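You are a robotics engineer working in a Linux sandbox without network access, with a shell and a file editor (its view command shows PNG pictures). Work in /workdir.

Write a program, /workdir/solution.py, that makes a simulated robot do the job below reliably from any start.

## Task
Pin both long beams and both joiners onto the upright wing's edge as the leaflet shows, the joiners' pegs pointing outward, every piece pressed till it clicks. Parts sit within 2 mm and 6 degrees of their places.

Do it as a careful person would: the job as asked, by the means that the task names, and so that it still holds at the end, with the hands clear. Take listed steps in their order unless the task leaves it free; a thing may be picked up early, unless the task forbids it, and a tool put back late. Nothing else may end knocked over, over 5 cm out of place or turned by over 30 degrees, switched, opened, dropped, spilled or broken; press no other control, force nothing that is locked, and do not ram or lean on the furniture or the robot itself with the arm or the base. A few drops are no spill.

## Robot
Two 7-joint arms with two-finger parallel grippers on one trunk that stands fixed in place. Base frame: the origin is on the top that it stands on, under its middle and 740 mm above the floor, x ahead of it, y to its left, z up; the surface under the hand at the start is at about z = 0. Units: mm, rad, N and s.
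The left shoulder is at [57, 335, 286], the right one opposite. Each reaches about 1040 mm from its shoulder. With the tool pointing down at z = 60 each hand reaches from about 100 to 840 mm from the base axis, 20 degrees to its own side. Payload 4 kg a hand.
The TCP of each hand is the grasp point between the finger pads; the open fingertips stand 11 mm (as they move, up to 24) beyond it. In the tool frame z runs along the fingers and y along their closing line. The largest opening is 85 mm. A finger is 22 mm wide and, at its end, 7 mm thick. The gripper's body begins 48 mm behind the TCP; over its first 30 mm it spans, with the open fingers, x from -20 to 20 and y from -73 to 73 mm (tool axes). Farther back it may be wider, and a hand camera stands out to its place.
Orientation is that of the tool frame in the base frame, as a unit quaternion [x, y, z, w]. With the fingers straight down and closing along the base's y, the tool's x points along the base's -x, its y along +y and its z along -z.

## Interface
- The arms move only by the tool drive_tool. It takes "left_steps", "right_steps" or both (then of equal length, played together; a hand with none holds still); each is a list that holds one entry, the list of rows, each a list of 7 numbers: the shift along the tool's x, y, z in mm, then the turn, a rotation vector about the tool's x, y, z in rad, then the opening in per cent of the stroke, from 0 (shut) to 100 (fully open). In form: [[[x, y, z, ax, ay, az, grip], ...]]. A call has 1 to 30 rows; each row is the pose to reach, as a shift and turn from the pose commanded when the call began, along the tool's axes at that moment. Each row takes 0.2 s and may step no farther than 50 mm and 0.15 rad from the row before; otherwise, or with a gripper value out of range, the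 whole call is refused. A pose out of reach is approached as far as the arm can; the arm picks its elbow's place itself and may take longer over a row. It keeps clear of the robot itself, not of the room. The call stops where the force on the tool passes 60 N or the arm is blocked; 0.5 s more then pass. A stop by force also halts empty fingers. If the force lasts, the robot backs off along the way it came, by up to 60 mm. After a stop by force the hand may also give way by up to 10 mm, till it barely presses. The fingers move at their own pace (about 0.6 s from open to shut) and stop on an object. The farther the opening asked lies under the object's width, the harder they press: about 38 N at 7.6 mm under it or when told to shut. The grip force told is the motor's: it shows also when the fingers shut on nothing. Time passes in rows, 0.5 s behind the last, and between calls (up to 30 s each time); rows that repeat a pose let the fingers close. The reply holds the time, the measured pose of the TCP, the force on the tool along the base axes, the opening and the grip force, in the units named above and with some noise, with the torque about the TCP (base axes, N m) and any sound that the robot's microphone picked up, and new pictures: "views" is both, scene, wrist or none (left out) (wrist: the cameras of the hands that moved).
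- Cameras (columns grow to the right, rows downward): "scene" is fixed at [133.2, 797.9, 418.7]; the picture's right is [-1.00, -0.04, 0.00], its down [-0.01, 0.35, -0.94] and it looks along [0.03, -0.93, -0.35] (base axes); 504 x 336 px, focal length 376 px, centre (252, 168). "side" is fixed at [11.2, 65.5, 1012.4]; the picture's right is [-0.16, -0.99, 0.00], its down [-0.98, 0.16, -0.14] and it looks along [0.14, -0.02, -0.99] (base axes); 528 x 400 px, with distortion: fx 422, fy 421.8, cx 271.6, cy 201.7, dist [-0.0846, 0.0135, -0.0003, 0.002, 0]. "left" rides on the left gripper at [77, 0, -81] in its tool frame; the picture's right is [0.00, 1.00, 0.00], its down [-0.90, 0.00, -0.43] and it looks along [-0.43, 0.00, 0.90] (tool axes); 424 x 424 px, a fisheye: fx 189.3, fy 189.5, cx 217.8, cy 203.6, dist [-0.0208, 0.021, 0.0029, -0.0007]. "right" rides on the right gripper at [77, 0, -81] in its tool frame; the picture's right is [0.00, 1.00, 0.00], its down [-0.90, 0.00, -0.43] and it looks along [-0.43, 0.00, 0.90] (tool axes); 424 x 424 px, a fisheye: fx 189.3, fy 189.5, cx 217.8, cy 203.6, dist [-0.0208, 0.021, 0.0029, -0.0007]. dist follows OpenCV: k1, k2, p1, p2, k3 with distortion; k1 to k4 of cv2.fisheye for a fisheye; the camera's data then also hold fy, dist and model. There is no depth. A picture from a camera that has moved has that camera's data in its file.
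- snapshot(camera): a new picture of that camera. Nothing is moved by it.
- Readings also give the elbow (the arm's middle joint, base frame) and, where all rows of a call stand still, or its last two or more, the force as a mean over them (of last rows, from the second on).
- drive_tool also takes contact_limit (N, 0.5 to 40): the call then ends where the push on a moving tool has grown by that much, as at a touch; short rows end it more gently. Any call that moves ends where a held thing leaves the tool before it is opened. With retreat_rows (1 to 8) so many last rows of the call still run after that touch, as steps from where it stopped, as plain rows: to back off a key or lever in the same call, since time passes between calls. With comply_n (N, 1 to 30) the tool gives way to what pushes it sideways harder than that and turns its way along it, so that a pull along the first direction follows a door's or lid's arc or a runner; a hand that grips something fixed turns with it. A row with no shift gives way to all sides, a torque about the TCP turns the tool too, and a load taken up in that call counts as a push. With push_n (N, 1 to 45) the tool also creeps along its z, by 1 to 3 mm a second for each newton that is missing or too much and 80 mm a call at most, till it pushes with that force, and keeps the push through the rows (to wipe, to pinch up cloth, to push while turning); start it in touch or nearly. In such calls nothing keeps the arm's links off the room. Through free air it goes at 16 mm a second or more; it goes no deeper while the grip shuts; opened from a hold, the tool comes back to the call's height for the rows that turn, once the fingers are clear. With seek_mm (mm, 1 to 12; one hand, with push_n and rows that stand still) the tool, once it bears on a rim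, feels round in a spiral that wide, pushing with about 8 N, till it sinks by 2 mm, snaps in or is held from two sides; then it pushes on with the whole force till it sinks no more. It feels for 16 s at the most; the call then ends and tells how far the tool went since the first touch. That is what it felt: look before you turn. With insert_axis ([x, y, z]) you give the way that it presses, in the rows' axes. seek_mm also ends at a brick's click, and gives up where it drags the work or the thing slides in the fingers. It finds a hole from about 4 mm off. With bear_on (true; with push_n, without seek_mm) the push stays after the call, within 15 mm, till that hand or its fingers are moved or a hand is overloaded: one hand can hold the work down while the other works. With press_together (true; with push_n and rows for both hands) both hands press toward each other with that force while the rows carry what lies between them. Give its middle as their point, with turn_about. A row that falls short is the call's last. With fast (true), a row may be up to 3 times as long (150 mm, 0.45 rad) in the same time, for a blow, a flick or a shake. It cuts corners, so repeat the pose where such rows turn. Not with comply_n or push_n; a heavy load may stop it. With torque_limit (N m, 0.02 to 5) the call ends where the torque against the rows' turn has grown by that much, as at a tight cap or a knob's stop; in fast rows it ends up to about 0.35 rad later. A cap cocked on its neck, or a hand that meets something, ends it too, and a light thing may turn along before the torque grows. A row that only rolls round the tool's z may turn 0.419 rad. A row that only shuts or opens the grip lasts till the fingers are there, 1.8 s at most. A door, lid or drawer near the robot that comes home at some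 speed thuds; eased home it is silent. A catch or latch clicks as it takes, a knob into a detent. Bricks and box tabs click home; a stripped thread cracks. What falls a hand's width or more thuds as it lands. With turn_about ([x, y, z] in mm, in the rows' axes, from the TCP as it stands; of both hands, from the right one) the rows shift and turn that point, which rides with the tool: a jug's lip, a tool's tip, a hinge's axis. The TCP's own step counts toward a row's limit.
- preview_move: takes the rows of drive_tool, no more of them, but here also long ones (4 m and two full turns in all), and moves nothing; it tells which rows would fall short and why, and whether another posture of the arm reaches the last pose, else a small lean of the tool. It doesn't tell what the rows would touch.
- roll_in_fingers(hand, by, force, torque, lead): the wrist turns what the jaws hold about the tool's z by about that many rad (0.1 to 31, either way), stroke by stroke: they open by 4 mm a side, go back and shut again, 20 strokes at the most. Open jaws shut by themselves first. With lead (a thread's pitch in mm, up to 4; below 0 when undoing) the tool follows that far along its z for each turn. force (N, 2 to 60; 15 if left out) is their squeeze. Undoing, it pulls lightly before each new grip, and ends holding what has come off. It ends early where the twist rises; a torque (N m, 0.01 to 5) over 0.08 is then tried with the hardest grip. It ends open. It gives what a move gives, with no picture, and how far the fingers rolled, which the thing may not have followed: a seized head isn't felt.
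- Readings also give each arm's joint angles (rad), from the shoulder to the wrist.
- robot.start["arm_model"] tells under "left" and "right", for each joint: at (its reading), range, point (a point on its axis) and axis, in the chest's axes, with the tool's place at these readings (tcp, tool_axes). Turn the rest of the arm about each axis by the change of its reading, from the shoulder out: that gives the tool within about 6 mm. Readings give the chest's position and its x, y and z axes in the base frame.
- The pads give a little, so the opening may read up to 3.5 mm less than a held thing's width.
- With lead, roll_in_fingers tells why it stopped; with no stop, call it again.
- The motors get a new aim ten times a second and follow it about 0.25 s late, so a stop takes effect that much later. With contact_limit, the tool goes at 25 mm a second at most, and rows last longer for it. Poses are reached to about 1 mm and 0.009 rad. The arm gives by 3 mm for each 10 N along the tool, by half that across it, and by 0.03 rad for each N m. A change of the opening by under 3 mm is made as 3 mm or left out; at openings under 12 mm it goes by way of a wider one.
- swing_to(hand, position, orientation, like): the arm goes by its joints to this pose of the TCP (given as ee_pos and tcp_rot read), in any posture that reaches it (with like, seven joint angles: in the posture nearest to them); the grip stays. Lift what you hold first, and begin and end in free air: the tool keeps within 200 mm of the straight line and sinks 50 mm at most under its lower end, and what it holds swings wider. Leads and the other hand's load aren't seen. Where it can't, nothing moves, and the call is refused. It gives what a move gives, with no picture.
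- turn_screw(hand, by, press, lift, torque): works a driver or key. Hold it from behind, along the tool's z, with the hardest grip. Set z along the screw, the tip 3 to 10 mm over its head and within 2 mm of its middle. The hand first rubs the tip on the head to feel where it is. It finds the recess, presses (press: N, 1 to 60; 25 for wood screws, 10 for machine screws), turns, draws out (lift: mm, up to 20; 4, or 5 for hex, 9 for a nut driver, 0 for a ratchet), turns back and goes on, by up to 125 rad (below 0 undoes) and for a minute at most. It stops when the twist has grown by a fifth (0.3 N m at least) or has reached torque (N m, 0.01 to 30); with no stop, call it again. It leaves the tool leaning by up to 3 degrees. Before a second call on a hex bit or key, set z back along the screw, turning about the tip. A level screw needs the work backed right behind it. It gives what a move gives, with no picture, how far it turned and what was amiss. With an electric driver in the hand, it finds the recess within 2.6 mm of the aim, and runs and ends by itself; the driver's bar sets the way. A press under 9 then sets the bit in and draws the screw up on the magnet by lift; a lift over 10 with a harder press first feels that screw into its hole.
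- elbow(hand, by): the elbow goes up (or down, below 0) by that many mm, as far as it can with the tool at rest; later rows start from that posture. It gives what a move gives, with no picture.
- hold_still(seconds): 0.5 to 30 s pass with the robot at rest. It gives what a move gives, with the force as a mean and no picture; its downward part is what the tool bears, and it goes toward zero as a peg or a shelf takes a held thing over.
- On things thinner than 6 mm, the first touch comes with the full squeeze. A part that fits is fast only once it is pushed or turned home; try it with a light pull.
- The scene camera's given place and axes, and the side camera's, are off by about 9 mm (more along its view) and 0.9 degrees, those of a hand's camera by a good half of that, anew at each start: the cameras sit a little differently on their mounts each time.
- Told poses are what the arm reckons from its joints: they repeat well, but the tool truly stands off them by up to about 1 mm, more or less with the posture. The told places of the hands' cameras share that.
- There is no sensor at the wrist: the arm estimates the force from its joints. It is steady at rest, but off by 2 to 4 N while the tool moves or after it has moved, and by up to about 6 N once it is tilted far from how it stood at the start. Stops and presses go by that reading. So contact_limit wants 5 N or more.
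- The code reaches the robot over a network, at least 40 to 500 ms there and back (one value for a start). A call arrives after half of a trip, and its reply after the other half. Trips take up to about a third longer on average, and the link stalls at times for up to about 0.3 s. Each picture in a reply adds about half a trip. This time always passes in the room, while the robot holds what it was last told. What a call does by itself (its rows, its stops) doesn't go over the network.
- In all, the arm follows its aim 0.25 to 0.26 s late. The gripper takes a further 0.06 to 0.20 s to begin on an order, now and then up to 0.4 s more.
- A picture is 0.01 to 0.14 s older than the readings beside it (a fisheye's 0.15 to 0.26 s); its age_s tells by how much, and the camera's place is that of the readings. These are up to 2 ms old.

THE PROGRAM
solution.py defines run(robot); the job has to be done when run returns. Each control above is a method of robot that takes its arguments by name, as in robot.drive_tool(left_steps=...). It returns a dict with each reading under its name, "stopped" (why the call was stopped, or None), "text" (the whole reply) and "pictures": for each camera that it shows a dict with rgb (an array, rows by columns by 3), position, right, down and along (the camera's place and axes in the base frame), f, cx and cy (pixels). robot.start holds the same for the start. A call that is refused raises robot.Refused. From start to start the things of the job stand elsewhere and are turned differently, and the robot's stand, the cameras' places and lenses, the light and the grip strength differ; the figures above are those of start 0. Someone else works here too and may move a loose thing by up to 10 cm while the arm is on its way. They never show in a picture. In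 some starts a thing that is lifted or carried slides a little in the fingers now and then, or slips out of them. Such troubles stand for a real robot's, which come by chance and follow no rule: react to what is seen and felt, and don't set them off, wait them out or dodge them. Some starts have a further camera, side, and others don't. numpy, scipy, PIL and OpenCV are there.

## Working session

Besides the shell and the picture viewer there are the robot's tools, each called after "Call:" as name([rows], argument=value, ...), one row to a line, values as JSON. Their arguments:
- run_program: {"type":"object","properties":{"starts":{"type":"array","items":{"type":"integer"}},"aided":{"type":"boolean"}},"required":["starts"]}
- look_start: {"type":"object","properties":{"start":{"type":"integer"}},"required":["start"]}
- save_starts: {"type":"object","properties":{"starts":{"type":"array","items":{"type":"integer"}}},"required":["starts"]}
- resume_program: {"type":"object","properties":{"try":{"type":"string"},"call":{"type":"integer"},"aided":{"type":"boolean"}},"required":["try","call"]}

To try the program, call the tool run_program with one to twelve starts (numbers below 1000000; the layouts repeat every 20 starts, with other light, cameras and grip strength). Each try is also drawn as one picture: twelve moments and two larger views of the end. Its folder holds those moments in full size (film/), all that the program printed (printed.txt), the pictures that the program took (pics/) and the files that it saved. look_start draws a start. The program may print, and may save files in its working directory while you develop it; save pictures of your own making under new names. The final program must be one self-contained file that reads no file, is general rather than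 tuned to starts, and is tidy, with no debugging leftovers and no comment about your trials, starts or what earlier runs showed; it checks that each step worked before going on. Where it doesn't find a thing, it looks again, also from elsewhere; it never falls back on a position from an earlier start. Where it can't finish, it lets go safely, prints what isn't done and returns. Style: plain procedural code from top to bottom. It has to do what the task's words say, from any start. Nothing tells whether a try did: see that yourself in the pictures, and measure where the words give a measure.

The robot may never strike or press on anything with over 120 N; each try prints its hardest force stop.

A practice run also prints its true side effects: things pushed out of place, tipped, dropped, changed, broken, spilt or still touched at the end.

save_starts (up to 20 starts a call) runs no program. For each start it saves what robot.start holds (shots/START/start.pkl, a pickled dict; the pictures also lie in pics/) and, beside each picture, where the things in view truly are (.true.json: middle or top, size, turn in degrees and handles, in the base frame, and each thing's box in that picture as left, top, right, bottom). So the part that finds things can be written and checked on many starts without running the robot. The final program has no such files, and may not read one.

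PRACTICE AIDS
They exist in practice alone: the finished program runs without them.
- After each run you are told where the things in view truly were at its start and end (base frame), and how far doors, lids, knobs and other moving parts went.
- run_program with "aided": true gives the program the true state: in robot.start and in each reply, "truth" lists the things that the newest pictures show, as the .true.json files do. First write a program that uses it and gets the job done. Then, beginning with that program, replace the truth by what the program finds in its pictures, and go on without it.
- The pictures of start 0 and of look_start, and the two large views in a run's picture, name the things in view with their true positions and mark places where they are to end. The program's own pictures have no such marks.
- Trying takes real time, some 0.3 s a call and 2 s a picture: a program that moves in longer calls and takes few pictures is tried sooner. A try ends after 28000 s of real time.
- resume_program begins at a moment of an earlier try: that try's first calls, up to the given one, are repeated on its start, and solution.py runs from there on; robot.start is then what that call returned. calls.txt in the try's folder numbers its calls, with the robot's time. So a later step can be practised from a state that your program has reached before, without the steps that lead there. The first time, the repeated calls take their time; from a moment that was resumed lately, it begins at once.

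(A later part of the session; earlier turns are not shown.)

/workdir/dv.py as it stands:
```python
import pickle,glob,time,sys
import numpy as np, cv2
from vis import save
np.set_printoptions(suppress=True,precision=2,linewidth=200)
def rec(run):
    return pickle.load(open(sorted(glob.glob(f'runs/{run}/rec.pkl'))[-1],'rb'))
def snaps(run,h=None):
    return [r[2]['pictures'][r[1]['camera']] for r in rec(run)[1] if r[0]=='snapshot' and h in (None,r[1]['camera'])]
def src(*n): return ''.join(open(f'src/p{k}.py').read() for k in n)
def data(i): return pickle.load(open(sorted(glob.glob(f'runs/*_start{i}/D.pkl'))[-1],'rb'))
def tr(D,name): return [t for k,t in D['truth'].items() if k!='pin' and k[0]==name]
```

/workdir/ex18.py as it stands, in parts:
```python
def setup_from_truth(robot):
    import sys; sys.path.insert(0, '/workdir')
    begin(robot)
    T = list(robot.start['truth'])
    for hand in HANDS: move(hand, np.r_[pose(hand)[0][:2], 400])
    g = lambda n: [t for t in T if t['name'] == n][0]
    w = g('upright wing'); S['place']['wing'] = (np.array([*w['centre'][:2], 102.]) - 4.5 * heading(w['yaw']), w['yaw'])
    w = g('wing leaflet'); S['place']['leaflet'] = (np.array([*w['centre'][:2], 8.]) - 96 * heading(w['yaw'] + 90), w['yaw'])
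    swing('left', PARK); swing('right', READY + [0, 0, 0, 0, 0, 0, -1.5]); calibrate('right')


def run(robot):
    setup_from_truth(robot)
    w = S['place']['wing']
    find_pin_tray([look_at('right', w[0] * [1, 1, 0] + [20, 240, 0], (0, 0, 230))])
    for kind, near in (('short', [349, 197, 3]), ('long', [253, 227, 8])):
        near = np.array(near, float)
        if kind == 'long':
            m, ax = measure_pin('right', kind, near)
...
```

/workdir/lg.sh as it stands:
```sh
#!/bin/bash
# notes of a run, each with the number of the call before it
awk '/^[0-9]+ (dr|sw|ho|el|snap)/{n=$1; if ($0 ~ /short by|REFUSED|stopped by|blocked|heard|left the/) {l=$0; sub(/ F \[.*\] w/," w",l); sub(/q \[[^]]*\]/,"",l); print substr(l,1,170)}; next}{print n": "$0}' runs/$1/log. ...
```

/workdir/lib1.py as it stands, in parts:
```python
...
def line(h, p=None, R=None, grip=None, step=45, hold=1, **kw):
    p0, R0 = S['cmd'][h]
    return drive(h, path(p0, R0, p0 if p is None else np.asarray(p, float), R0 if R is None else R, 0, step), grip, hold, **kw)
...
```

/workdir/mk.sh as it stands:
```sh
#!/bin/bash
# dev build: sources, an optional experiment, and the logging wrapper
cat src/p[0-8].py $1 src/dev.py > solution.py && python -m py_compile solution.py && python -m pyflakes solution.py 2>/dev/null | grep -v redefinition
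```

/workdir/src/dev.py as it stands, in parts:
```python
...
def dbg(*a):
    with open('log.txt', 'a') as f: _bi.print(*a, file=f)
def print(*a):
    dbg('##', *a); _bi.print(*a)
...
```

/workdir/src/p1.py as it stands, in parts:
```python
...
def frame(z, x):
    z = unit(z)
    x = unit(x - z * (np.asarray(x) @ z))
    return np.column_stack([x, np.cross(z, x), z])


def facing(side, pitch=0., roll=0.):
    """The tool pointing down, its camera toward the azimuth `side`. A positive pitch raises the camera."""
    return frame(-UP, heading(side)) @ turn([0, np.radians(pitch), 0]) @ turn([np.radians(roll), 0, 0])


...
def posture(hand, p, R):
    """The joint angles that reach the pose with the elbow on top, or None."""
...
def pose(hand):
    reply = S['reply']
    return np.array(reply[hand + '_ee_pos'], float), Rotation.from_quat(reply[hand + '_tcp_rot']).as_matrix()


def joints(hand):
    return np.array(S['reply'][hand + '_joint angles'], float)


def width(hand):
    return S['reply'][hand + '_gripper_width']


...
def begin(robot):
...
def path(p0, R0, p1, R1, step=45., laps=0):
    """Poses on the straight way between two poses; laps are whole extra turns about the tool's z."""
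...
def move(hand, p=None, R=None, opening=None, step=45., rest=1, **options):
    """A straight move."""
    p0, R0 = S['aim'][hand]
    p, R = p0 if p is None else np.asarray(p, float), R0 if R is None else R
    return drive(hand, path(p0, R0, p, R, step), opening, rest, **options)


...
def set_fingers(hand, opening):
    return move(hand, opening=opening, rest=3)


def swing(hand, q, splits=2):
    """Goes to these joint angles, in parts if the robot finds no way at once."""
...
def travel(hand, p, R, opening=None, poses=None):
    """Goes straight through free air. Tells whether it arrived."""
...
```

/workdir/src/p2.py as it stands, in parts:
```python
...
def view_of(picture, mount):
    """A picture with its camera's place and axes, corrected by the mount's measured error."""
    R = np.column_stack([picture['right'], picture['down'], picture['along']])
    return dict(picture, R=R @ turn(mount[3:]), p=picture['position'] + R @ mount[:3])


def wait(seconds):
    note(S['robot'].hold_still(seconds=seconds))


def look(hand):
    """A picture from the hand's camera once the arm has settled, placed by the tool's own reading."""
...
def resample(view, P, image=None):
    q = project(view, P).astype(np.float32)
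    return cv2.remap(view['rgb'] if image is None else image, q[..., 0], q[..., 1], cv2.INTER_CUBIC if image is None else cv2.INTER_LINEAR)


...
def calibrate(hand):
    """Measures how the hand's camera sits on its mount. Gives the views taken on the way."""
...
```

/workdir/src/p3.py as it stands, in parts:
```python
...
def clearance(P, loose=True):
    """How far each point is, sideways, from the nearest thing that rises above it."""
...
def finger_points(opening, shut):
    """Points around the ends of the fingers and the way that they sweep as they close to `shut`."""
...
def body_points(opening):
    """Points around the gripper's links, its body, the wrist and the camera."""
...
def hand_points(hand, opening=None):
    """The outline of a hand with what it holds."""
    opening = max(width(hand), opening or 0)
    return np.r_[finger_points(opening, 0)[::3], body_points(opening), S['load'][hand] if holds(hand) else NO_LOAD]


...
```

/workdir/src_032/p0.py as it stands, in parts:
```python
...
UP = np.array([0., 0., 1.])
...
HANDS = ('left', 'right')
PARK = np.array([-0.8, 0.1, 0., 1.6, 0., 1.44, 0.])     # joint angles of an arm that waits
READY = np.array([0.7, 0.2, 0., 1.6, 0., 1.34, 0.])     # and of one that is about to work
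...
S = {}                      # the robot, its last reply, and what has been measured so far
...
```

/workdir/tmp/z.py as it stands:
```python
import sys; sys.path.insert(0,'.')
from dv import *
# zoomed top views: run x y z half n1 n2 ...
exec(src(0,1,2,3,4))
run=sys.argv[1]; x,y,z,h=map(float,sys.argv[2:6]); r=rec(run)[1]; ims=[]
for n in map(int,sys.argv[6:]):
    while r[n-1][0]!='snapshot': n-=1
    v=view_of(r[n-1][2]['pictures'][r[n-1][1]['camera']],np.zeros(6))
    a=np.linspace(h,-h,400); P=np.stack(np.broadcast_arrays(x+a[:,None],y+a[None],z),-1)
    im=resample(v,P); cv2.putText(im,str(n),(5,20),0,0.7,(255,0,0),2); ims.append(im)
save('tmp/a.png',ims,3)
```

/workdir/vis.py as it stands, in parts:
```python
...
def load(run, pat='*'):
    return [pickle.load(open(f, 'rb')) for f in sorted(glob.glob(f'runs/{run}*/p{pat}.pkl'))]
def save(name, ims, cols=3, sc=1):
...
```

Call:
run_program(starts=[2,11,18,12,14,16,17,9], aided=true)

```text
start 2: the program ran to its end; ended at 1584 s after 842 calls; force stops 0; side effects: none; picture: runs/036_start2/film.png
truly, at the start (base frame, mm): long pin middle [234.0, 75.0, 3.0], turned -52.0 degrees; long pin middle [268.0, 208.0, 8.0], turned 30.0 degrees; short pin middle [184.0, 294.0, 3.0], turned 4.0 degrees; short pin middle [230.0, 216.0, 8.0], turned 25.0 degrees; short pin middle [254.0, 249.0, 8.0], turned 103.0 degrees; short pin middle [162.0, 88.0, 3.0], turned 138.0 degrees; long beam middle [227.0, -310.0, 16.0], turned -90.0 degrees; long beam middle [267.0, -310.0, 16.0], turned -90.0 degrees; joiner middle [190.0, -276.0, 16.0], turned -90.0 degrees; joiner middle [190.0, -346.0, 16.0], turned -90.0 degrees; wing leaflet middle [462.0, -38.0, 133.0], turned -83.0 degrees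; upright wing middle [200.0, -60.0, 58.0], turned -90.0 degrees; pin tray middle [220.0, 180.0, 10.0], turned -90.0 degrees; slotted holder middle [200.0, -60.0, 19.0], turned -90.0 degrees; beam tray middle [230.0, -310.0, 7.0], turned -90.0 degrees
truly, at the end (base frame, mm): long pin middle [200.0, 12.0, 106.0], turned -14.0 degrees; long beam middle [200.0, -68.0, 114.0], turned -90.0 degrees; long beam middle [200.0, -44.0, 106.0], turned -90.0 degrees; joiner middle [200.0, 17.0, 114.0], turned 89.0 degrees
All ten pieces have clicked home.

start 11: the program ran to its end; ended at 1696 s after 869 calls; force stops 0; side effects: none; picture: runs/036_start11/film.png
truly, at the start (base frame, mm): long pin middle [134.0, 194.0, 3.0], turned 47.0 degrees; long pin middle [283.0, 199.0, 3.0], turned -168.0 degrees; short pin middle [167.0, 121.0, 12.0], turned 51.0 degrees; long beam middle [227.0, -360.0, 16.0], turned -90.0 degrees; long beam middle [267.0, -360.0, 16.0], turned -90.0 degrees; joiner middle [190.0, -326.0, 16.0], turned -90.0 degrees; joiner middle [190.0, -396.0, 16.0], turned -90.0 degrees; wing leaflet middle [480.0, -106.0, 133.0], turned -105.0 degrees; upright wing middle [200.0, -110.0, 58.0], turned -90.0 degrees; beam tray middle [230.0, -360.0, 7.0], turned -90.0 degrees; pin tray middle [225.0, 132.0, 10.0], turned -84.0 degrees; slotted holder middle [200.0, -110.0, 19.0], turned -90.0 degrees
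truly, at the end (base frame, mm): long pin middle [200.0, -38.0, 106.0], turned 161.0 degrees; long beam middle [200.0, -94.0, 106.0], turned -90.0 degrees; long beam middle [200.0, -118.0, 114.0], turned -90.0 degrees; joiner middle [200.0, -34.0, 114.0], turned 91.0 degrees; beam tray middle [230.0, -360.0, 7.0], turned -90.0 degrees
All ten pieces have clicked home.

start 18: the program ran to its end; ended at 786 s after 424 calls; force stops 0; side effects: wing long0 is still touched; picture: runs/036_start18/film.png
truly, at the start (base frame, mm): long pin middle [179.0, 97.0, 8.0], turned 48.0 degrees; long pin middle [190.0, 210.0, 8.0], turned -57.0 degrees; short pin middle [185.0, 136.0, 8.0], turned -64.0 degrees; short pin middle [243.0, 59.0, 3.0], turned -91.0 degrees; long beam middle [227.0, -360.0, 16.0], turned -90.0 degrees; long beam middle [267.0, -360.0, 16.0], turned -90.0 degrees; joiner middle [190.0, -326.0, 16.0], turned -90.0 degrees; joiner middle [190.0, -396.0, 16.0], turned -90.0 degrees; wing leaflet middle [474.0, -177.0, 133.0], turned -77.0 degrees; beam tray middle [230.0, -360.0, 7.0], turned -90.0 degrees; upright wing middle [200.0, -110.0, 58.0], turned -90.0 degrees; slotted holder middle [200.0, -110.0, 19.0], turned -90.0 degrees
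truly, at the end (base frame, mm): long pin middle [17.0, -191.0, 35.0], turned -98.0 degrees; short pin middle [185.0, 141.0, 8.0], turned -79.0 degrees; short pin middle [243.0, 59.0, 3.0], turned -91.0 degrees; long beam middle [227.0, -360.0, 16.0], turned -90.0 degrees; long beam middle [267.0, -360.0, 16.0], turned -90.0 degrees; upright wing middle [200.0, -110.0, 58.0], turned -90.0 degrees; slotted holder middle [200.0, -110.0, 19.0], turned -90.0 degrees; beam tray middle [230.0, -360.0, 7.0], turned -90.0 degrees; pin tray middle [231.0, 166.0, 10.0], turned -98.0 degrees
Stopped, since there is no room to lay a part down. Not done: the right long pin, the short pin left of the notch, the short pin right of the notch, the lower beam, the right joiner, the left short pin in the lower beam, the right short pin in the lower beam, the upper beam, the left joiner.
The hands are not clear, since there is no room to lay a part down.

start 12: the program ran to its end; ended at 1414 s after 852 calls; force stops 0; side effects: none; picture: runs/036_start12/film.png
truly, at the start (base frame, mm): long pin middle [312.0, 132.0, 8.0], turned 120.0 degrees; long pin middle [342.0, 152.0, 3.0], turned 9.0 degrees; short pin middle [208.0, 91.0, 3.0], turned 37.0 degrees; short pin middle [258.0, 97.0, 12.0], turned 113.0 degrees; short pin middle [274.0, 256.0, 8.0], turned -93.0 degrees; short pin middle [226.0, 193.0, 8.0], turned -158.0 degrees; long beam middle [283.0, -335.0, 16.0], turned -107.0 degrees; long beam middle [321.0, -346.0, 16.0], turned -107.0 degrees; joiner middle [257.0, -292.0, 16.0], turned -106.0 degrees; joiner middle [237.0, -360.0, 16.0], turned -106.0 degrees; wing leaflet middle [544.0, -83.0, 133.0], turned -94.0 degrees; upright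 wing middle [250.0, -60.0, 58.0], turned -90.0 degrees; pin tray middle [270.0, 180.0, 10.0], turned -90.0 degrees; slotted holder middle [250.0, -60.0, 19.0], turned -90.0 degrees; beam tray middle [286.0, -336.0, 7.0], turned -106.0 degrees
truly, at the end (base frame, mm): long pin middle [250.0, 12.0, 106.0], turned -116.0 degrees; long pin middle [250.0, -124.0, 105.0], turned 73.0 degrees; short pin middle [250.0, -76.0, 102.0], turned -48.0 degrees; short pin middle [250.0, -100.0, 110.0], turned -3.0 degrees; short pin middle [250.0, -12.0, 110.0], turned 101.0 degrees; short pin middle [250.0, -36.0, 102.0], turned -37.0 degrees; long beam middle [250.0, -68.0, 114.0], turned -90.0 degrees; long beam middle [250.0, -44.0, 106.0], turned -90.0 degrees; joiner middle [250.0, 16.0, 114.0], turned 90.0 degrees; beam tray middle [286.0, -336.0, 7.0], turned -106.0 degrees
All ten pieces have clicked home.

start 14: the program ran to its end; ended at 3169 s after 1672 calls; force stops 0; side effects: none; picture: runs/036_start14/film.png
truly, at the start (base frame, mm): long pin middle [347.0, 101.0, 3.0], turned 107.0 degrees; long pin middle [264.0, 235.0, 8.0], turned -119.0 degrees; short pin middle [291.0, 289.0, 3.0], turned 21.0 degrees; short pin middle [236.0, 176.0, 8.0], turned -23.0 degrees; short pin middle [240.0, 90.0, 3.0], turned 59.0 degrees; short pin middle [272.0, 185.0, 8.0], turned -36.0 degrees; long beam middle [277.0, -310.0, 16.0], turned -90.0 degrees; long beam middle [317.0, -310.0, 16.0], turned -90.0 degrees; joiner middle [240.0, -276.0, 16.0], turned -90.0 degrees; joiner middle [240.0, -346.0, 16.0], turned -90.0 degrees; wing leaflet middle [519.0, -61.0, 133.0], turned -88.0 degrees; pin tray middle [270.0, 180.0,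 10.0], turned -90.0 degrees; upright wing middle [250.0, -60.0, 58.0], turned -90.0 degrees; beam tray middle [280.0, -310.0, 7.0], turned -90.0 degrees; slotted holder middle [250.0, -60.0, 19.0], turned -90.0 degrees
truly, at the end (base frame, mm): long pin middle [248.0, 8.0, 106.0], turned 104.0 degrees; long beam middle [249.0, -72.0, 114.0], turned -89.0 degrees; long beam middle [249.0, -48.0, 106.0], turned -89.0 degrees; joiner middle [248.0, 12.0, 114.0], turned 90.0 degrees; beam tray middle [280.0, -310.0, 7.0], turned -90.0 degrees
All ten pieces have clicked home.

start 16: the program ran to its end; ended at 1600 s after 862 calls; force stops 0; side effects: none; picture: runs/036_start16/film.png
truly, at the start (base frame, mm): long pin middle [295.0, 236.0, 3.0], turned 28.0 degrees; long pin middle [261.0, 262.0, 8.0], turned -21.0 degrees; short pin middle [257.0, 231.0, 8.0], turned 35.0 degrees; short pin middle [151.0, 142.0, 3.0], turned -68.0 degrees; short pin middle [249.0, 161.0, 8.0], turned -82.0 degrees; short pin middle [300.0, 180.0, 3.0], turned 109.0 degrees; long beam middle [227.0, -260.0, 16.0], turned -90.0 degrees; long beam middle [267.0, -260.0, 16.0], turned -90.0 degrees; joiner middle [190.0, -226.0, 16.0], turned -90.0 degrees; joiner middle [190.0, -296.0, 16.0], turned -90.0 degrees; wing leaflet middle [460.0, -129.0, 133.0], turned -81.0 degrees; upright wing middle [200.0, -10.0, 58.0], turned -90.0 degrees; beam tray middle [230.0, -260.0, 7.0], turned -90.0 degrees; slotted holder middle [200.0, -10.0, 19.0], turned -90.0 degrees; pin tray middle [220.0, 230.0, 10.0], turned -90.0 degrees
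truly, at the end (base frame, mm): long pin middle [200.0, -74.0, 106.0], turned -72.0 degrees; long pin middle [200.0, 62.0, 106.0], turned -105.0 degrees; long beam middle [200.0, -18.0, 114.0], turned -90.0 degrees; long beam middle [200.0, 6.0, 106.0], turned -90.0 degrees; joiner middle [200.0, 66.0, 114.0], turned 90.0 degrees
All ten pieces have clicked home.

start 17: the program ran to its end; ended at 1781 s after 949 calls; force stops 0; side effects: none; picture: runs/036_start17/film.png
truly, at the start (base frame, mm): long pin middle [226.0, 257.0, 8.0], turned 156.0 degrees; long pin middle [196.0, 231.0, 3.0], turned 133.0 degrees; short pin middle [200.0, 329.0, 3.0], turned 60.0 degrees; short pin middle [311.0, 279.0, 8.0], turned -34.0 degrees; short pin middle [232.0, 293.0, 8.0], turned 22.0 degrees; long beam middle [277.0, -279.0, 16.0], turned -98.0 degrees; long beam middle [317.0, -284.0, 16.0], turned -98.0 degrees; joiner middle [245.0, -241.0, 16.0], turned -97.0 degrees; joiner middle [236.0, -310.0, 16.0], turned -97.0 degrees; wing leaflet middle [524.0, 103.0, 133.0], turned -73.0 degrees; upright wing middle [250.0, -10.0, 58.0], turned -90.0 degrees; pin tray middle [270.0, 230.0, 10.0], turned -90.0 degrees; slotted holder middle [250.0, -10.0, 19.0], turned -90.0 degrees; beam tray middle [281.0, -279.0, 7.0], turned -97.0 degrees
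truly, at the end (base frame, mm): long pin middle [250.0, -74.0, 106.0], turned 168.0 degrees; long pin middle [250.0, 62.0, 106.0], turned -14.0 degrees; short pin middle [250.0, -26.0, 102.0], turned -161.0 degrees; short pin middle [250.0, 38.0, 110.0], turned 135.0 degrees; short pin middle [250.0, 14.0, 102.0], turned -44.0 degrees; long beam middle [250.0, -18.0, 114.0], turned -90.0 degrees; long beam middle [250.0, 6.0, 106.0], turned -90.0 degrees; joiner middle [250.0, 66.0, 114.0], turned 91.0 degrees
All ten pieces have clicked home.

start 9: the program ran to its end; ended at 1598 s after 839 calls; force stops 0; side effects: none; picture: runs/036_start9/film.png
truly, at the start (base frame, mm): long pin middle [289.0, 287.0, 3.0], turned 52.0 degrees; long pin middle [203.0, 274.0, 3.0], turned 146.0 degrees; short pin middle [222.0, 219.0, 8.0], turned -110.0 degrees; short pin middle [245.0, 89.0, 3.0], turned 133.0 degrees; short pin middle [273.0, 241.0, 8.0], turned 138.0 degrees; long beam middle [277.0, -310.0, 16.0], turned -90.0 degrees; long beam middle [317.0, -310.0, 16.0], turned -90.0 degrees; joiner middle [240.0, -276.0, 16.0], turned -90.0 degrees; wing leaflet middle [515.0, -104.0, 133.0], turned -101.0 degrees; upright wing middle [250.0, -60.0, 58.0], turned -90.0 degrees; slotted holder middle [250.0, -60.0, 19.0], turned -90.0 degrees; pin tray middle [270.0, 180.0, 10.0], turned -90.0 degrees; beam tray middle [280.0, -310.0, 7.0], turned -90.0 degrees
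truly, at the end (base frame, mm): long beam middle [250.0, -68.0, 114.0], turned -90.0 degrees; long beam middle [250.0, -44.0, 106.0], turned -90.0 degrees; joiner middle [250.0, 16.0, 114.0], turned 92.0 degrees; beam tray middle [280.0, -310.0, 7.0], turned -90.0 degrees
All ten pieces have clicked home.
```

```bash
cd /workdir; ./lg.sh 036_start18 | grep -v 'collar' | sed -n '/^16[0-9]/,$p' | cut -c1-170 | awk '!/TROUBLE there is no room/ || !s++' | tail -32; echo; ./lg.sh 036_start14 | grep  'TROUBLE\|CK\|edge\|blocked\|stopped\|thud' | cut -c1-150
```

```text
191: pushed -1.3 [ 0.5 -0.6 0.6] [1.4 0.7 6.9] 4.8
194: CK ===== the right long pin 194
202: tray (array([229.51752189,156.33073738,19. ]),(-96.60000000000001)) 0.8708555
211: pin long [179.6 96.4 7.2] [-0.72 0.69 -0.07] 0.98 [([179,97,8],49,93)]
211: grip risk 0.00 side 83 pitch -20 open 0 [175.5 87.1 32.5]
213: sweep 0.52 [175.5 87.1 32.5] [1.1 9.9 0. ]
216: touch True [-0.2 0.7 -1.6]
222: tray (array([229.81752189,155.63073738,19. ]),(-96.4)) 0.86706746
231: pin long [183.6 104.2 7.6] [-0.79 0.61 -0.07] 0.97 [([183,105,8],43,93)]
231: grip risk 1.04 side 2 pitch 0 open 26 [182.6 105.2 29.7]
236: touch False [ 0. -0.3 -1.5]
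239: width 0
242: tray (array([231.11752189,164.83073738,19. ]),(-97.7)) 0.7541711
251: pin long [183.6 104.2 5. ] [0. 0. 1.] 0 []
286: pin long [ 16.4 -190.9 3.5] [-0.99 0.1 -0.11] 0.96 [([16,-190,3],-99,93)]
288: tray (array([231.11752189,164.83073738,19. ]),(-97.7)) 0.35057318
294: pin long [ 16.5 -190.9 4. ] [-0.99 0.1 -0.08] 0.96 [([16,-190,3],-99,93)]
306: TROUBLE no long pin is to be found
309: tray (array([231.11752189,164.83073738,19. ]),(-97.9)) 0.87818474
344: pin long [ 16.3 -190.7 3.6] [-0.99 0.1 -0.11] 0.96 [([16,-190,3],-99,93)]
346: tray (array([231.11752189,164.83073738,19. ]),(-97.9)) 0.34597418
352: pin long [ 16.2 -190.6 3.6] [-0.99 0.1 -0.08] 0.96 [([16,-190,3],-99,93)]
370: tray (array([231.31752189,165.13073738,19. ]),(-97.9)) 0.8442502
376: reseat -0.05 [ 1.2 0.1 -0.2 2.5 0. 0.6 -1.1] [0.1 0.1 0. 2.5 0. 0.6 1.7] False
400: reseat -0.12 [-0.5 0.1 0.4 2.5 -0. 0.6 1.8] [1.4 0.5 0. 1.8 0. 0.8 0. ] False
416: pin long [ 15.9 -190.6 2.9] [-0.99 0.1 -0.1 ] 0.96 [([16,-190,3],-99,93)]
416: grip risk 0.01 side 174 pitch 0 open 11 [ 15.9 -190.6 24.7]
421: touch True [ 0.4 -0.2 -0.1]
424: width 6.5
424: TROUBLE there is no room to lay a part down
424: ## Stopped,since there is no room to lay a part down. Not done: the right long pin,the short pin left of the notch,the short pin right of the notch,the lower beam,th
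424: ## The hands are not clear,since there is no room to lay a part down.

67: CK ===== the left long pin 67
126: edge [-0.2 -0.1 0. ] [249.5 -55.6 102. ] -90.1 0.75 0.74 0.74
144: CK ===== the right long pin 144
242: edge [0.4 0.1 0. ] [249.9 -55.5 102. ] -90.2 0.72 0.7 0.7
261: CK ===== the short pin left of the notch 261
322: edge [-0.5 0.1 0. ] [249.4 -55.4 102. ] -90 0.72 0.72 0.72
340: CK ===== the short pin right of the notch 340
431: edge [ 0.3 -0.1 0. ] [249.7 -55.5 102. ] -90.2 0.71 0.71 0.71
451: CK ===== the lower beam 451
457: edge [-0.3 0.2 0. ] [249.4 -55.3 102. ] -90.2 0.69 0.67 0.67
493: CK ===== the right joiner 493
499: edge [ 0.1 -0.7 0. ] [249.5 -56. 110. ] -90.3 0.67 0.66 0.66
534: CK ===== the left short pin in the lower beam 534
615: edge [ 0.1 -0.1 0. ] [249.6 -56.1 110. ] -90.3 0.67 0.66 0.66
630: CK ===== the right short pin in the lower beam 630
853: TROUBLE no short pin is to be found
1490: TROUBLE no short pin is to be found
1570: edge [-1.3 -4. 0. ] [248.4 -60.1 110. ] -89.6 0.66 0.65 0.65
1586: CK ===== the upper beam 1586
1592: edge [-0.1 0.1 0. ] [248.3 -60. 110. ] -89.4 0.64 0.64 0.64
1630: CK ===== the left joiner 1630
1636: edge [-0.1 -0.1 0. ] [248.2 -60.1 118. ] -89.4 0.74 0.74 0.74
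```

```bash
cd /workdir && sed -n '/^231 /,/^242 /p' runs/036_start18/log.txt | cut -c1-140; ./lg.sh 036_start14 | sed -n '/^630:/,/^1570:/p' | grep -v 'tray (\|reseat\|out of reach' | cut -c1-120 | awk '{ if ($0 ~ /pin short/ && $0 ~ /\[\]$/) {f++; s=s" "$(NF-1)} else {if (f) print "   false x" f ":" s; f=0; s=""; print} }'
```

```text
231 snap right
pin long [183.6 104.2   7.6] [-0.79  0.61 -0.07] 0.97 [([183.0, 105.0, 8.0], 43.0, 93)]
grip risk 1.04 side 2 pitch 0 open 26 [182.6 105.2  29.7]
232 drR 456 10 [183.0, 105.0, 57.4] F [-1.0, -1.0, 0.8] w 25.9 q [1.3, 0.7, -0.0, 1.8, 0.0, 0.7, -1.3]  
233 drR 457 2 [182.7, 104.9, 46.1] F [0.2, -1.0, 1.8] w 25.9 q   
234 hoR 458 0 [182.7, 104.9, 45.9] F [0.3, -0.8, 1.9] w 25.9 q [1.3, 0.7, -0.0, 1.8, 0.0, 0.6, -1.3]  
235 drR 459 3 [182.8, 105.3, 33.6] F [0.2, -0.6, 0.8] w 25.9 q  {'contact_limit': 6} 
236 drR 461 6 [182.6, 104.9, 28.2] F [-0.1, -1.6, 6.2] w 25.9 q  {'contact_limit': 6} 
touch False [ 0.  -0.3 -1.5]
237 drR 462 2 [182.6, 104.8, 28.3] F [0.3, -0.3, 0.3] w 25.9 q   
238 drR 464 4 [182.5, 104.8, 28.3] F [0.0, -0.4, 0.3] w 0.0 q   
239 drR 466 6 [182.8, 105.3, 61.4] F [0.5, -0.4, -0.4] w 0.0 q   
width 0.0
240 drR 467 3 [156.2, 152.7, 93.5] F [1.0, -1.2, 0.2] w 12.0 q   
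241 hoR 469 0 [156.3, 152.8, 93.5] F [1.3, -1.0, 0.6] w 12.0 q [1.4, 0.7, -0.0, 1.6, 0.0, 0.8, -1.3]  
242 snap right
630: CK ===== the right short pin in the lower beam 630
646: pin short [242.5 90.9 7.1] [-0.99 -0.01 0.16] 0.79 [([240,90,3],59,84)]
   false x5: 0.8 0.97 0.97 0.6 0.83
715: pin short [241.1 91.4 5.8] [ 0.98 -0.06 0.17] 0.79 [([240,90,3],59,84)]
   false x10: 0.8 0.6 0.62 0.7 0.89 0.73 0.85 0.84 0 0.69
853: TROUBLE no short pin is to be found
   false x23: 0.77 0.98 0.97 0.96 0.79 0.81 0.68 0.61 0.8 0.64 0.68 0.73 0.62 0.62 0.81 0.32 0 0.72 0.77 0.78 0.85 0.76 0.59
1164: pin short [240. 90.9 4.9] [-0.99 -0.01 0.11] 0.81 [([240,90,3],59,84)]
   false x9: 0.61 0.85 0.94 0.81 0 0.72 0.44 0.6 0.87
1275: grip risk 1.22 side 10 pitch 20 open 14 [235.3 91.7 32. ]
1285: touch True [-0.5 0.3 2. ]
1286: width 12.8
1298: pin short [238.9 90.9 6. ] [ 0.98 -0.13 0.13] 0.87 [([240,90,3],59,84)]
1298: grip risk 0.00 side 0 pitch -20 open 0 [225. 84.9 29.5]
1304: grip risk 0.00 side -180 pitch 20 open 0 [225. 84.9 29.5]
1325: pin short [239.8 91. 5.5] [-0.99 0.04 -0.1 ] 0.88 [([240,90,3],59,84)]
1325: grip risk 0.00 side 0 pitch -20 open 0 [225.8 85. 29.5]
1332: grip risk 0.00 side -180 pitch 20 open 0 [225.8 85. 29.5]
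   false x1: 0.71
1368: pin short [240. 91. 5.2] [-1. 0.04 0.04] 0.92 [([240,90,3],59,84)]
1368: grip risk 0.00 side 0 pitch -20 open 0 [226. 85. 29.5]
1374: grip risk 0.00 side -180 pitch 20 open 0 [226. 85. 29.5]
1395: pin short [240.2 91. 5.8] [-0.99 0.03 -0.1 ] 0.84 [([240,90,3],59,84)]
1395: grip risk 0.00 side 0 pitch -20 open 0 [226.3 85. 29.5]
1402: grip risk 0.00 side -180 pitch 20 open 0 [226.3 85. 29.5]
   false x6: 0.71 0.75 0.73 0.69 0.7 0.47
1490: TROUBLE no short pin is to be found
1506: pin short [239.7 90.5 5.6] [-0.99 0.06 -0.09] 0.75 [([240,90,3],59,84)]
1506: grip risk 0.24 side 90 pitch 0 open 23 [239.7 81.5 24.7]
1511: touch True [ 0.7 0.4 -0.6]
1514: width 16
1521: laid [150. 165. 1.]
1530: pin short [150.9 172.7 2.4] [-0.97 0.14 0.17] 0.94 [([150,173,3],104,96)]
1530: grip risk 0.00 side 172 pitch 0 open 12 [159.8 171.4 24.7]
1535: touch True [-0.1 -0.2 -0.3]
1538: width 6.4
1548: meet [ 0.2 -0.1 3.5]
1550: both 4.8 6.4
1556: held l short pin [-0.3 0.8 26.3] 93 129
1559: held l short pin [-0.5 0.8 26.2] 93 129
1559: in hand [0. 0.5] 0.98 [9.8 0.1] 0 0.98 4.8
1567: held l short pin [ 0.2 -0.5 25.7] 161 179
1570: held l short pin [-0.4 -0.7 26.2] 161 179
```

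```bash
cd /workdir && python tmp/z.py 036_start14 240 90 4 30 640 643 646 1362 1365 1368; cp tmp/a.png tmp/b.png; python tmp/z.py 036_start18 184 105 8 30 225 228 231; sed -n '/^1298 /,/^1312 /p' runs/036_start14/log.txt | cut -c1-260 | grep -v '^pin'; grep -n "leant\|touched\|hardest" runs/036_start14/log.txt | head -3 | cut -c1-200
```

```text
1298 snap left
grip risk 0.00 side 0 pitch -20 open 0 [225.   84.9  29.5]
1299 drL 2486 3 [146.3, 49.9, 109.7] F [-1.9, 2.4, 1.9] w 12.8 q   
1300 drL 2488 7 [225.2, 85.0, 109.7] F [-3.4, 2.6, 1.3] w 0.0 q [0.1, 0.7, -0.9, 2.1, 0.3, 0.9, -1.2]  
1301 drL 2489 3 [225.2, 84.6, 57.3] F [-3.3, 1.5, 2.6] w 0.0 q   
1302 drL 2491 2 [226.5, 85.5, 50.4] F [-3.1, 9.2, 16.8] w 0.0 q   
1303 drL 2492 2 [226.5, 86.6, 48.9] F [-0.3, 13.9, 25.2] w 0.0 q   
1304 drL 2493 2 [226.3, 86.6, 48.8] F [0.4, 21.0, 36.6] w 0.0 q   
grip risk 0.00 side -180 pitch 20 open 0 [225.   84.9  29.5]
1305 drL 2494 3 [223.4, 78.1, 97.8] F [-1.9, 3.2, 1.0] w 0.0 q   
1306 drL 2499 18 [222.6, 77.0, 97.8] F [-3.4, 2.1, 0.5] w 0.0 q [0.0, 1.2, -1.5, 2.0, 0.8, 1.3, 0.6]  
1307 drL 2501 7 [222.2, 76.1, 98.1] F [-4.7, 2.4, 1.6] w 0.0 q [0.0, 1.3, -1.6, 2.0, 0.9, 1.4, 1.2]  
1308 drL 2502 2 [225.3, 85.5, 109.8] F [-4.2, 2.6, 2.1] w 0.0 q   
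1309 drL 2504 3 [224.7, 85.3, 57.2] F [-2.9, 3.2, 1.8] w 0.0 q   
1310 drL 2505 2 [225.5, 85.3, 49.3] F [-3.7, 7.6, 11.5] w 0.0 q   
1311 drL 2506 2 [226.0, 85.6, 48.8] F [-3.0, 11.8, 21.7] w 0.0 q   
1312 drL 2507 2 [225.5, 85.8, 48.5] F [-0.6, 15.0, 28.9] w 0.0 q   
```

```bash
cd /workdir && python -c "
import cv2,numpy as np
a=cv2.imread('tmp/a.png');b=cv2.imread('tmp/b.png');cv2.imwrite('tmp/c.png',np.vstack([b,a]))"
```

```text
(no output)
```

View /workdir/tmp/c.png

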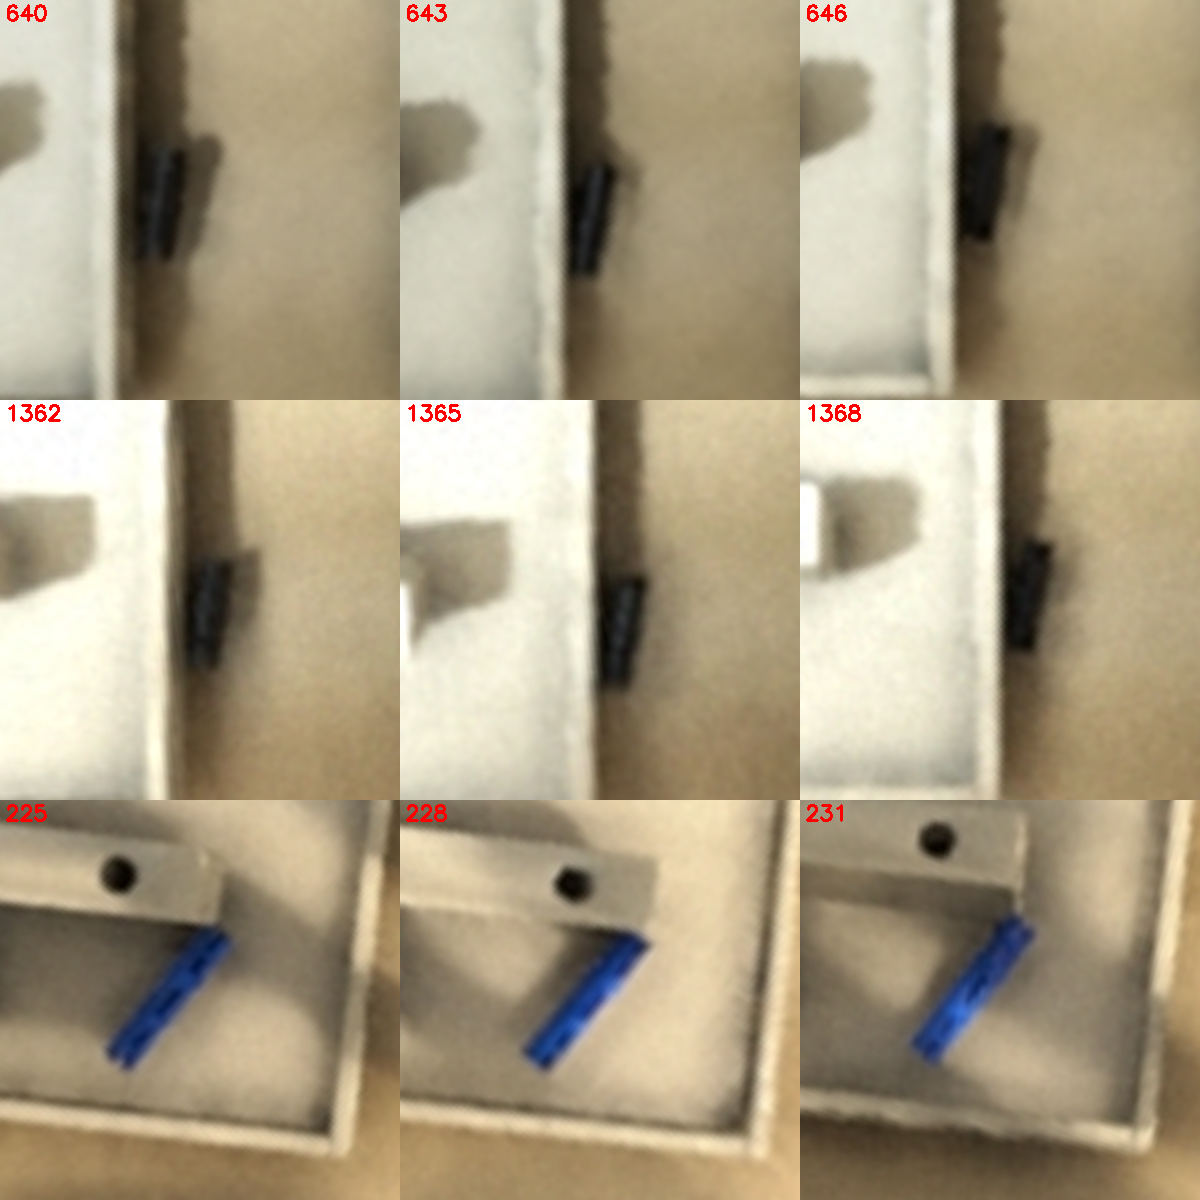

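```bash
cd /workdir && cat > tmp/t.py <<'E'
import sys,re; sys.path.insert(0,'.')
from dv import *
exec(src(0,1,2,3,4,5,6,7)); dbg=print
run='036_start18'; r=rec(run)[1]
d,n=pickle.load(open(f'runs/{run}/ck_194.pkl','rb')); S.update(d); S['reply']=r[423][2]; S['aim']={h:pose(h) for h in HANDS}; S['grip']['left']=0; S['loose']=[]
print(pose('left'),joints('left'),S['load'])
pts=hand_points('left'); p,R=pose('left'); c=clearance(p+pts@R.T-5*UP); print(c.min(),(p+pts@R.T)[c.argmin()])
E
python tmp/t.py; cat > ex19.py <<'E'


def run(robot):
    begin(robot)
    for hand in HANDS:
        move(hand, np.r_[pose(hand)[0][:2], 400])
    swing('right', PARK); swing('left', READY + [0, 0, 0, 0, 0, 0, 1.5])
    calibrate('left')
    R = facing(-90)
    swing('right', posture('right', np.array([280., -90, 230]), R))
    Q = frame([0, -1, 0.47], np.array([0, 0, 1.]))
    Q = facing(-90, 80)
    p = np.array([280., 130, 300]) - Q @ S['eye']['left']
    swing('left', posture('left', p, Q) if posture('left', p, Q) is not None else joints('left'))
    D = []
    for side, op in ((-90, 0), (-90, 12), (-90, 30), (0, 0)):
        travel('right', np.array([280., -90, 230]), facing(side), op)
        set_fingers('right', op)
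        v = look('left'); D.append((v, pose('right'), width('right')))
    import pickle; pickle.dump(D, open('D.pkl', 'wb'))
E
./mk.sh ex19.py
```

```text
(array([  15.5, -190.5,   56.9]), array([[-1.  ,  0.1 , -0.  ],
       [ 0.1 ,  1.  , -0.01],
       [-0.  , -0.01, -1.  ]])) [ 1.15  1.02 -0.95  1.54  0.91  1.07  0.9 ] {'left': array([[-0.5,  0. , 36.4]]), 'right': array([], shape=(0, 3), dtype=float64)}
32.709575971502346 [  39.62 -241.9   287.21]
```

Call:
run_program(starts=[18], aided=true)

```text
start 18: the program ran to its end; ended at 115 s after 70 calls; force stops 0; side effects: none; picture: runs/037_start18/film.png
truly, at the start (base frame, mm): long pin middle [179.0, 97.0, 8.0], turned 48.0 degrees; long pin middle [190.0, 210.0, 8.0], turned -57.0 degrees; short pin middle [185.0, 136.0, 8.0], turned -64.0 degrees; short pin middle [243.0, 59.0, 3.0], turned -91.0 degrees; long beam middle [227.0, -360.0, 16.0], turned -90.0 degrees; long beam middle [267.0, -360.0, 16.0], turned -90.0 degrees; joiner middle [190.0, -326.0, 16.0], turned -90.0 degrees; joiner middle [190.0, -396.0, 16.0], turned -90.0 degrees; wing leaflet middle [474.0, -177.0, 133.0], turned -77.0 degrees; beam tray middle [230.0, -360.0, 7.0], turned -90.0 degrees; upright wing middle [200.0, -110.0, 58.0], turned -90.0 degrees; slotted holder middle [200.0, -110.0, 19.0], turned -90.0 degrees
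truly, at the end (base frame, mm): long pin middle [179.0, 97.0, 8.0], turned 48.0 degrees; long pin middle [190.0, 210.0, 8.0], turned -57.0 degrees; short pin middle [230.0, 93.0, 8.0], turned -90.0 degrees; short pin middle [185.0, 136.0, 8.0], turned -64.0 degrees; short pin middle [243.0, 59.0, 3.0], turned -91.0 degrees; short pin middle [291.0, 45.0, 3.0], turned 25.0 degrees; long beam middle [227.0, -360.0, 16.0], turned -90.0 degrees; long beam middle [267.0, -360.0, 16.0], turned -90.0 degrees; joiner middle [190.0, -326.0, 16.0], turned -90.0 degrees; joiner middle [190.0, -396.0, 16.0], turned -90.0 degrees; upright wing middle [200.0, -110.0, 58.0], turned -90.0 degrees; slotted holder middle [200.0, -110.0, 19.0], turned -90.0 degrees; wing leaflet middle [474.0, -177.0, 133.0], turned -77.0 degrees; beam tray middle [230.0, -360.0, 7.0], turned -90.0 degrees; pin tray middle [229.0, 157.0, 10.0], turned -97.0 degrees
```

```bash
cd /workdir && cat > tmp/t.py <<'E'
import sys,re; sys.path.insert(0,'.')
from dv import *
exec(src(0,1,2,3,4,5,6,7)); dbg=print
D=pickle.load(open('runs/037_start18/D.pkl','rb')); ims=[]
for k,(v,(p,R),w) in enumerate(D):
    a=np.linspace(-110,110,440); z=np.linspace(-230,40,540); ax=R[:,1] if k<3 else R[:,0]
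    P=p+z[:,None,None]*R[:,2]+a[None,:,None]*ax
    im=resample(v,P); im=(255*(im/255.)**0.6).astype(np.uint8)
    for x in np.r_[body_points(w),finger_points(w,w)]:
        cv2.circle(im,(int((x[1 if k<3 else 0]+110)*2),int((x[2]+230)*2)),1,(255,0,0),-1)
    for t in range(-100,101,20): cv2.line(im,((t+110)*2,530),((t+110)*2,540),(0,0,255))
    for t in range(-220,41,20): cv2.line(im,(0,(t+230)*2),(8,(t+230)*2),(0,0,255))
    ims.append(im); print(v['p'])
save('tmp/a.png',ims,2)
E
python tmp/t.py
```

```text
[267.94 -53.36 268.13]
[266.89 -51.67 268.15]
[266.92 -50.81 267.82]
[261.23 -68.61 278.38]
```

```bash
cd /workdir && cat > tmp/e1.py <<'E'
from tmp.e import *
cut('ex19.py',"    R = facing(-90)\n","    D = []",'''    swing('left', PARK)
    R = facing(90)
    swing('right', posture('right', np.array([300., -150, 200]), R))
    for pitch in (100, 90, 80, 70):
        Q = facing(-90, pitch)
        p = np.array([300., 110, 290]) - Q @ S['eye']['left']
        q = posture('left', p, Q)
        dbg(pitch, q)
        if q is not None and swing('left', q): break
''')
rep('ex19.py',"((-90, 0), (-90, 12), (-90, 30), (0, 0))","((90, 0), (90, 12), (90, 30), (0, 0))")
rep('ex19.py',"[280., -90, 230]","[300., -150, 200]")
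E
python tmp/e1.py; ./mk.sh ex19.py
```

```text
(no output)
```

Call:
run_program(starts=[3], aided=true)

```text
start 3: the program ran to its end; ended at 81 s after 46 calls; force stops 0; side effects: none; picture: runs/038_start3/film.png
truly, at the start (base frame, mm): long pin middle [248.0, 108.0, 8.0], turned -67.0 degrees; long pin middle [223.0, 205.0, 8.0], turned -21.0 degrees; short pin middle [206.0, 228.0, 3.0], turned 143.0 degrees; short pin middle [273.0, 121.0, 8.0], turned -18.0 degrees; short pin middle [223.0, 108.0, 8.0], turned 68.0 degrees; short pin middle [317.0, 149.0, 8.0], turned -92.0 degrees; long beam middle [275.0, -307.0, 16.0], turned -93.0 degrees; long beam middle [315.0, -309.0, 16.0], turned -93.0 degrees; joiner middle [240.0, -271.0, 16.0], turned -93.0 degrees; joiner middle [237.0, -341.0, 16.0], turned -93.0 degrees; wing leaflet middle [534.0, 0.0, 133.0], turned -73.0 degrees; upright wing middle [250.0, -60.0, 58.0], turned -90.0 degrees; pin tray middle [270.0, 180.0, 10.0], turned -90.0 degrees; beam tray middle [279.0, -307.0, 7.0], turned -93.0 degrees; slotted holder middle [250.0, -60.0, 19.0], turned -90.0 degrees
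truly, at the end (base frame, mm): long pin middle [248.0, 108.0, 8.0], turned -67.0 degrees; long pin middle [223.0, 205.0, 8.0], turned -21.0 degrees; short pin middle [273.0, 121.0, 8.0], turned -18.0 degrees; short pin middle [317.0, 149.0, 8.0], turned -92.0 degrees; long beam middle [275.0, -307.0, 16.0], turned -93.0 degrees; long beam middle [315.0, -309.0, 16.0], turned -93.0 degrees; joiner middle [240.0, -271.0, 16.0], turned -93.0 degrees; joiner middle [237.0, -341.0, 16.0], turned -93.0 degrees; upright wing middle [250.0, -60.0, 58.0], turned -90.0 degrees; slotted holder middle [250.0, -60.0, 19.0], turned -90.0 degrees; beam tray middle [279.0, -307.0, 7.0], turned -93.0 degrees; wing leaflet middle [534.0, 0.0, 133.0], turned -73.0 degrees; pin tray middle [270.0, 180.0, 10.0], turned -90.0 degrees
```

```bash
cd /workdir && sed -i 's/037_start18/038_start3/' tmp/t.py && python tmp/t.py; tail -22 runs/038_start3/log.txt | grep -v 'ho[LR]\|snap' | cut -c1-150
```

```text
[364.43 640.11 443.81]
[364.43 640.11 443.81]
[364.43 640.11 443.81]
[364.43 640.11 443.81]
29 swL 56 0 [307.3, 583.6, 355.1] F [0.0, 0.5, 0.2] w 85.3 q [-0.7, 0.1, 0.1, 1.6, -0.0, 1.4, 0.0]  
30 swR 60 0 [299.8, -149.6, 200.0] F [-0.4, -0.5, -0.6] w 85.3 q [0.6, 0.1, -0.0, 2.1, 0.0, 0.9, 0.9]  
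100 None
90 None
80 None
70 None
31 drR 62 2 [300.7, -149.9, 200.0] F [0.1, -0.6, 0.1] w 0.0 q   
32 drR 64 4 [300.7, -150.0, 200.0] F [0.0, -0.4, 0.2] w 0.0 q   
35 drR 67 2 [300.7, -150.0, 200.0] F [0.1, -0.3, 0.2] w 12.0 q   
36 drR 68 4 [300.7, -150.0, 200.0] F [0.1, -0.4, 0.1] w 12.0 q   
39 drR 71 2 [299.6, -150.0, 200.0] F [-0.1, 0.1, -0.6] w 29.9 q   
40 drR 73 4 [299.6, -150.0, 200.0] F [0.0, 0.0, -0.7] w 29.9 q   
43 drR 78 13 [299.8, -150.3, 199.9] F [-0.7, 0.5, -0.6] w 0.0 q [0.7, 0.1, 0.1, 2.1, -0.0, 0.9, -0.6]  
44 drR 80 4 [299.8, -150.5, 199.8] F [-0.7, 0.4, -0.4] w 0.0 q   
```

```bash
cd /workdir && cat > ex19.py <<'E'


def run(robot):
    begin(robot)
    for hand in HANDS:
        move(hand, np.r_[pose(hand)[0][:2], 400])
    swing('right', PARK)
    p = np.array([280., 480, 210])
    dbg(swing('left', posture('left', p, facing(-65))))
    D = []
    for side, op in ((-65, 0), (-65, 12), (-65, 30), (25, 0)):
        travel('left', p, facing(side), op)
        set_fingers('left', op); wait(1.)
        pic = robot.snapshot(camera='scene')['pictures']['scene']
        D.append((view_of(dict(pic, fy=pic['f'], dist=[1 / 3, 2 / 15, 17 / 315, 62 / 2835]), np.zeros(6)), pose('left'), width('left')))
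    import pickle; pickle.dump(D, open('D.pkl', 'wb'))
E
./mk.sh ex19.py
```

```text
(no output)
```

Call:
run_program(starts=[0], aided=true)

```text
start 0: the program ran to its end; ended at 33 s after 20 calls; force stops 0; side effects: none; picture: runs/039_start0/film.png
truly, at the start (base frame, mm): long pin middle [204.0, 258.0, 8.0], turned -167.0 degrees; long pin middle [282.0, 265.0, 3.0], turned 53.0 degrees; short pin middle [167.0, 239.0, 8.0], turned 142.0 degrees; short pin middle [208.0, 314.0, 3.0], turned -134.0 degrees; long beam middle [227.0, -260.0, 16.0], turned -90.0 degrees; long beam middle [267.0, -260.0, 16.0], turned -90.0 degrees; joiner middle [190.0, -226.0, 16.0], turned -90.0 degrees; joiner middle [190.0, -296.0, 16.0], turned -90.0 degrees; wing leaflet middle [485.0, -117.0, 133.0], turned -104.0 degrees; upright wing middle [200.0, -10.0, 58.0], turned -90.0 degrees; slotted holder middle [200.0, -10.0, 19.0], turned -90.0 degrees; pin tray middle [210.0, 221.0, 10.0], turned -81.0 degrees; beam tray middle [230.0, -260.0, 7.0], turned -90.0 degrees
truly, at the end (base frame, mm): long pin middle [204.0, 258.0, 8.0], turned -167.0 degrees; long pin middle [282.0, 265.0, 3.0], turned 53.0 degrees; short pin middle [208.0, 314.0, 3.0], turned -134.0 degrees; long beam middle [227.0, -260.0, 16.0], turned -90.0 degrees; long beam middle [267.0, -260.0, 16.0], turned -90.0 degrees; joiner middle [190.0, -226.0, 16.0], turned -90.0 degrees; joiner middle [190.0, -296.0, 16.0], turned -90.0 degrees; pin tray middle [210.0, 221.0, 10.0], turned -81.0 degrees
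```

```bash
cd /workdir && sed -i 's/038_start3/039_start0/' tmp/t.py && python tmp/t.py; tail -12 runs/039_start0/log.txt | grep -v 'ho[LR]\|snap' | cut -c1-150
```

```text
[133.2 797.9 418.7]
[133.2 797.9 418.7]
[133.2 797.9 418.7]
[133.2 797.9 418.7]
9 drL 19 2 [280.2, 479.7, 210.4] F [1.1, 0.7, -1.0] w 12.1 q   
10 drL 21 4 [280.2, 479.8, 210.4] F [1.3, 0.7, -1.0] w 12.1 q   
13 drL 24 2 [280.4, 479.8, 210.3] F [0.2, -0.1, 0.0] w 29.9 q   
14 drL 25 4 [280.4, 479.9, 210.2] F [0.2, -0.2, -0.1] w 29.9 q   
17 drL 30 13 [280.0, 480.3, 209.9] F [1.1, 0.2, -0.1] w 0.0 q [-0.7, 0.0, -0.1, 2.2, 0.0, 0.9, 0.2]  
18 drL 32 4 [280.0, 480.3, 209.9] F [1.2, 0.2, -0.2] w 0.0 q   
```

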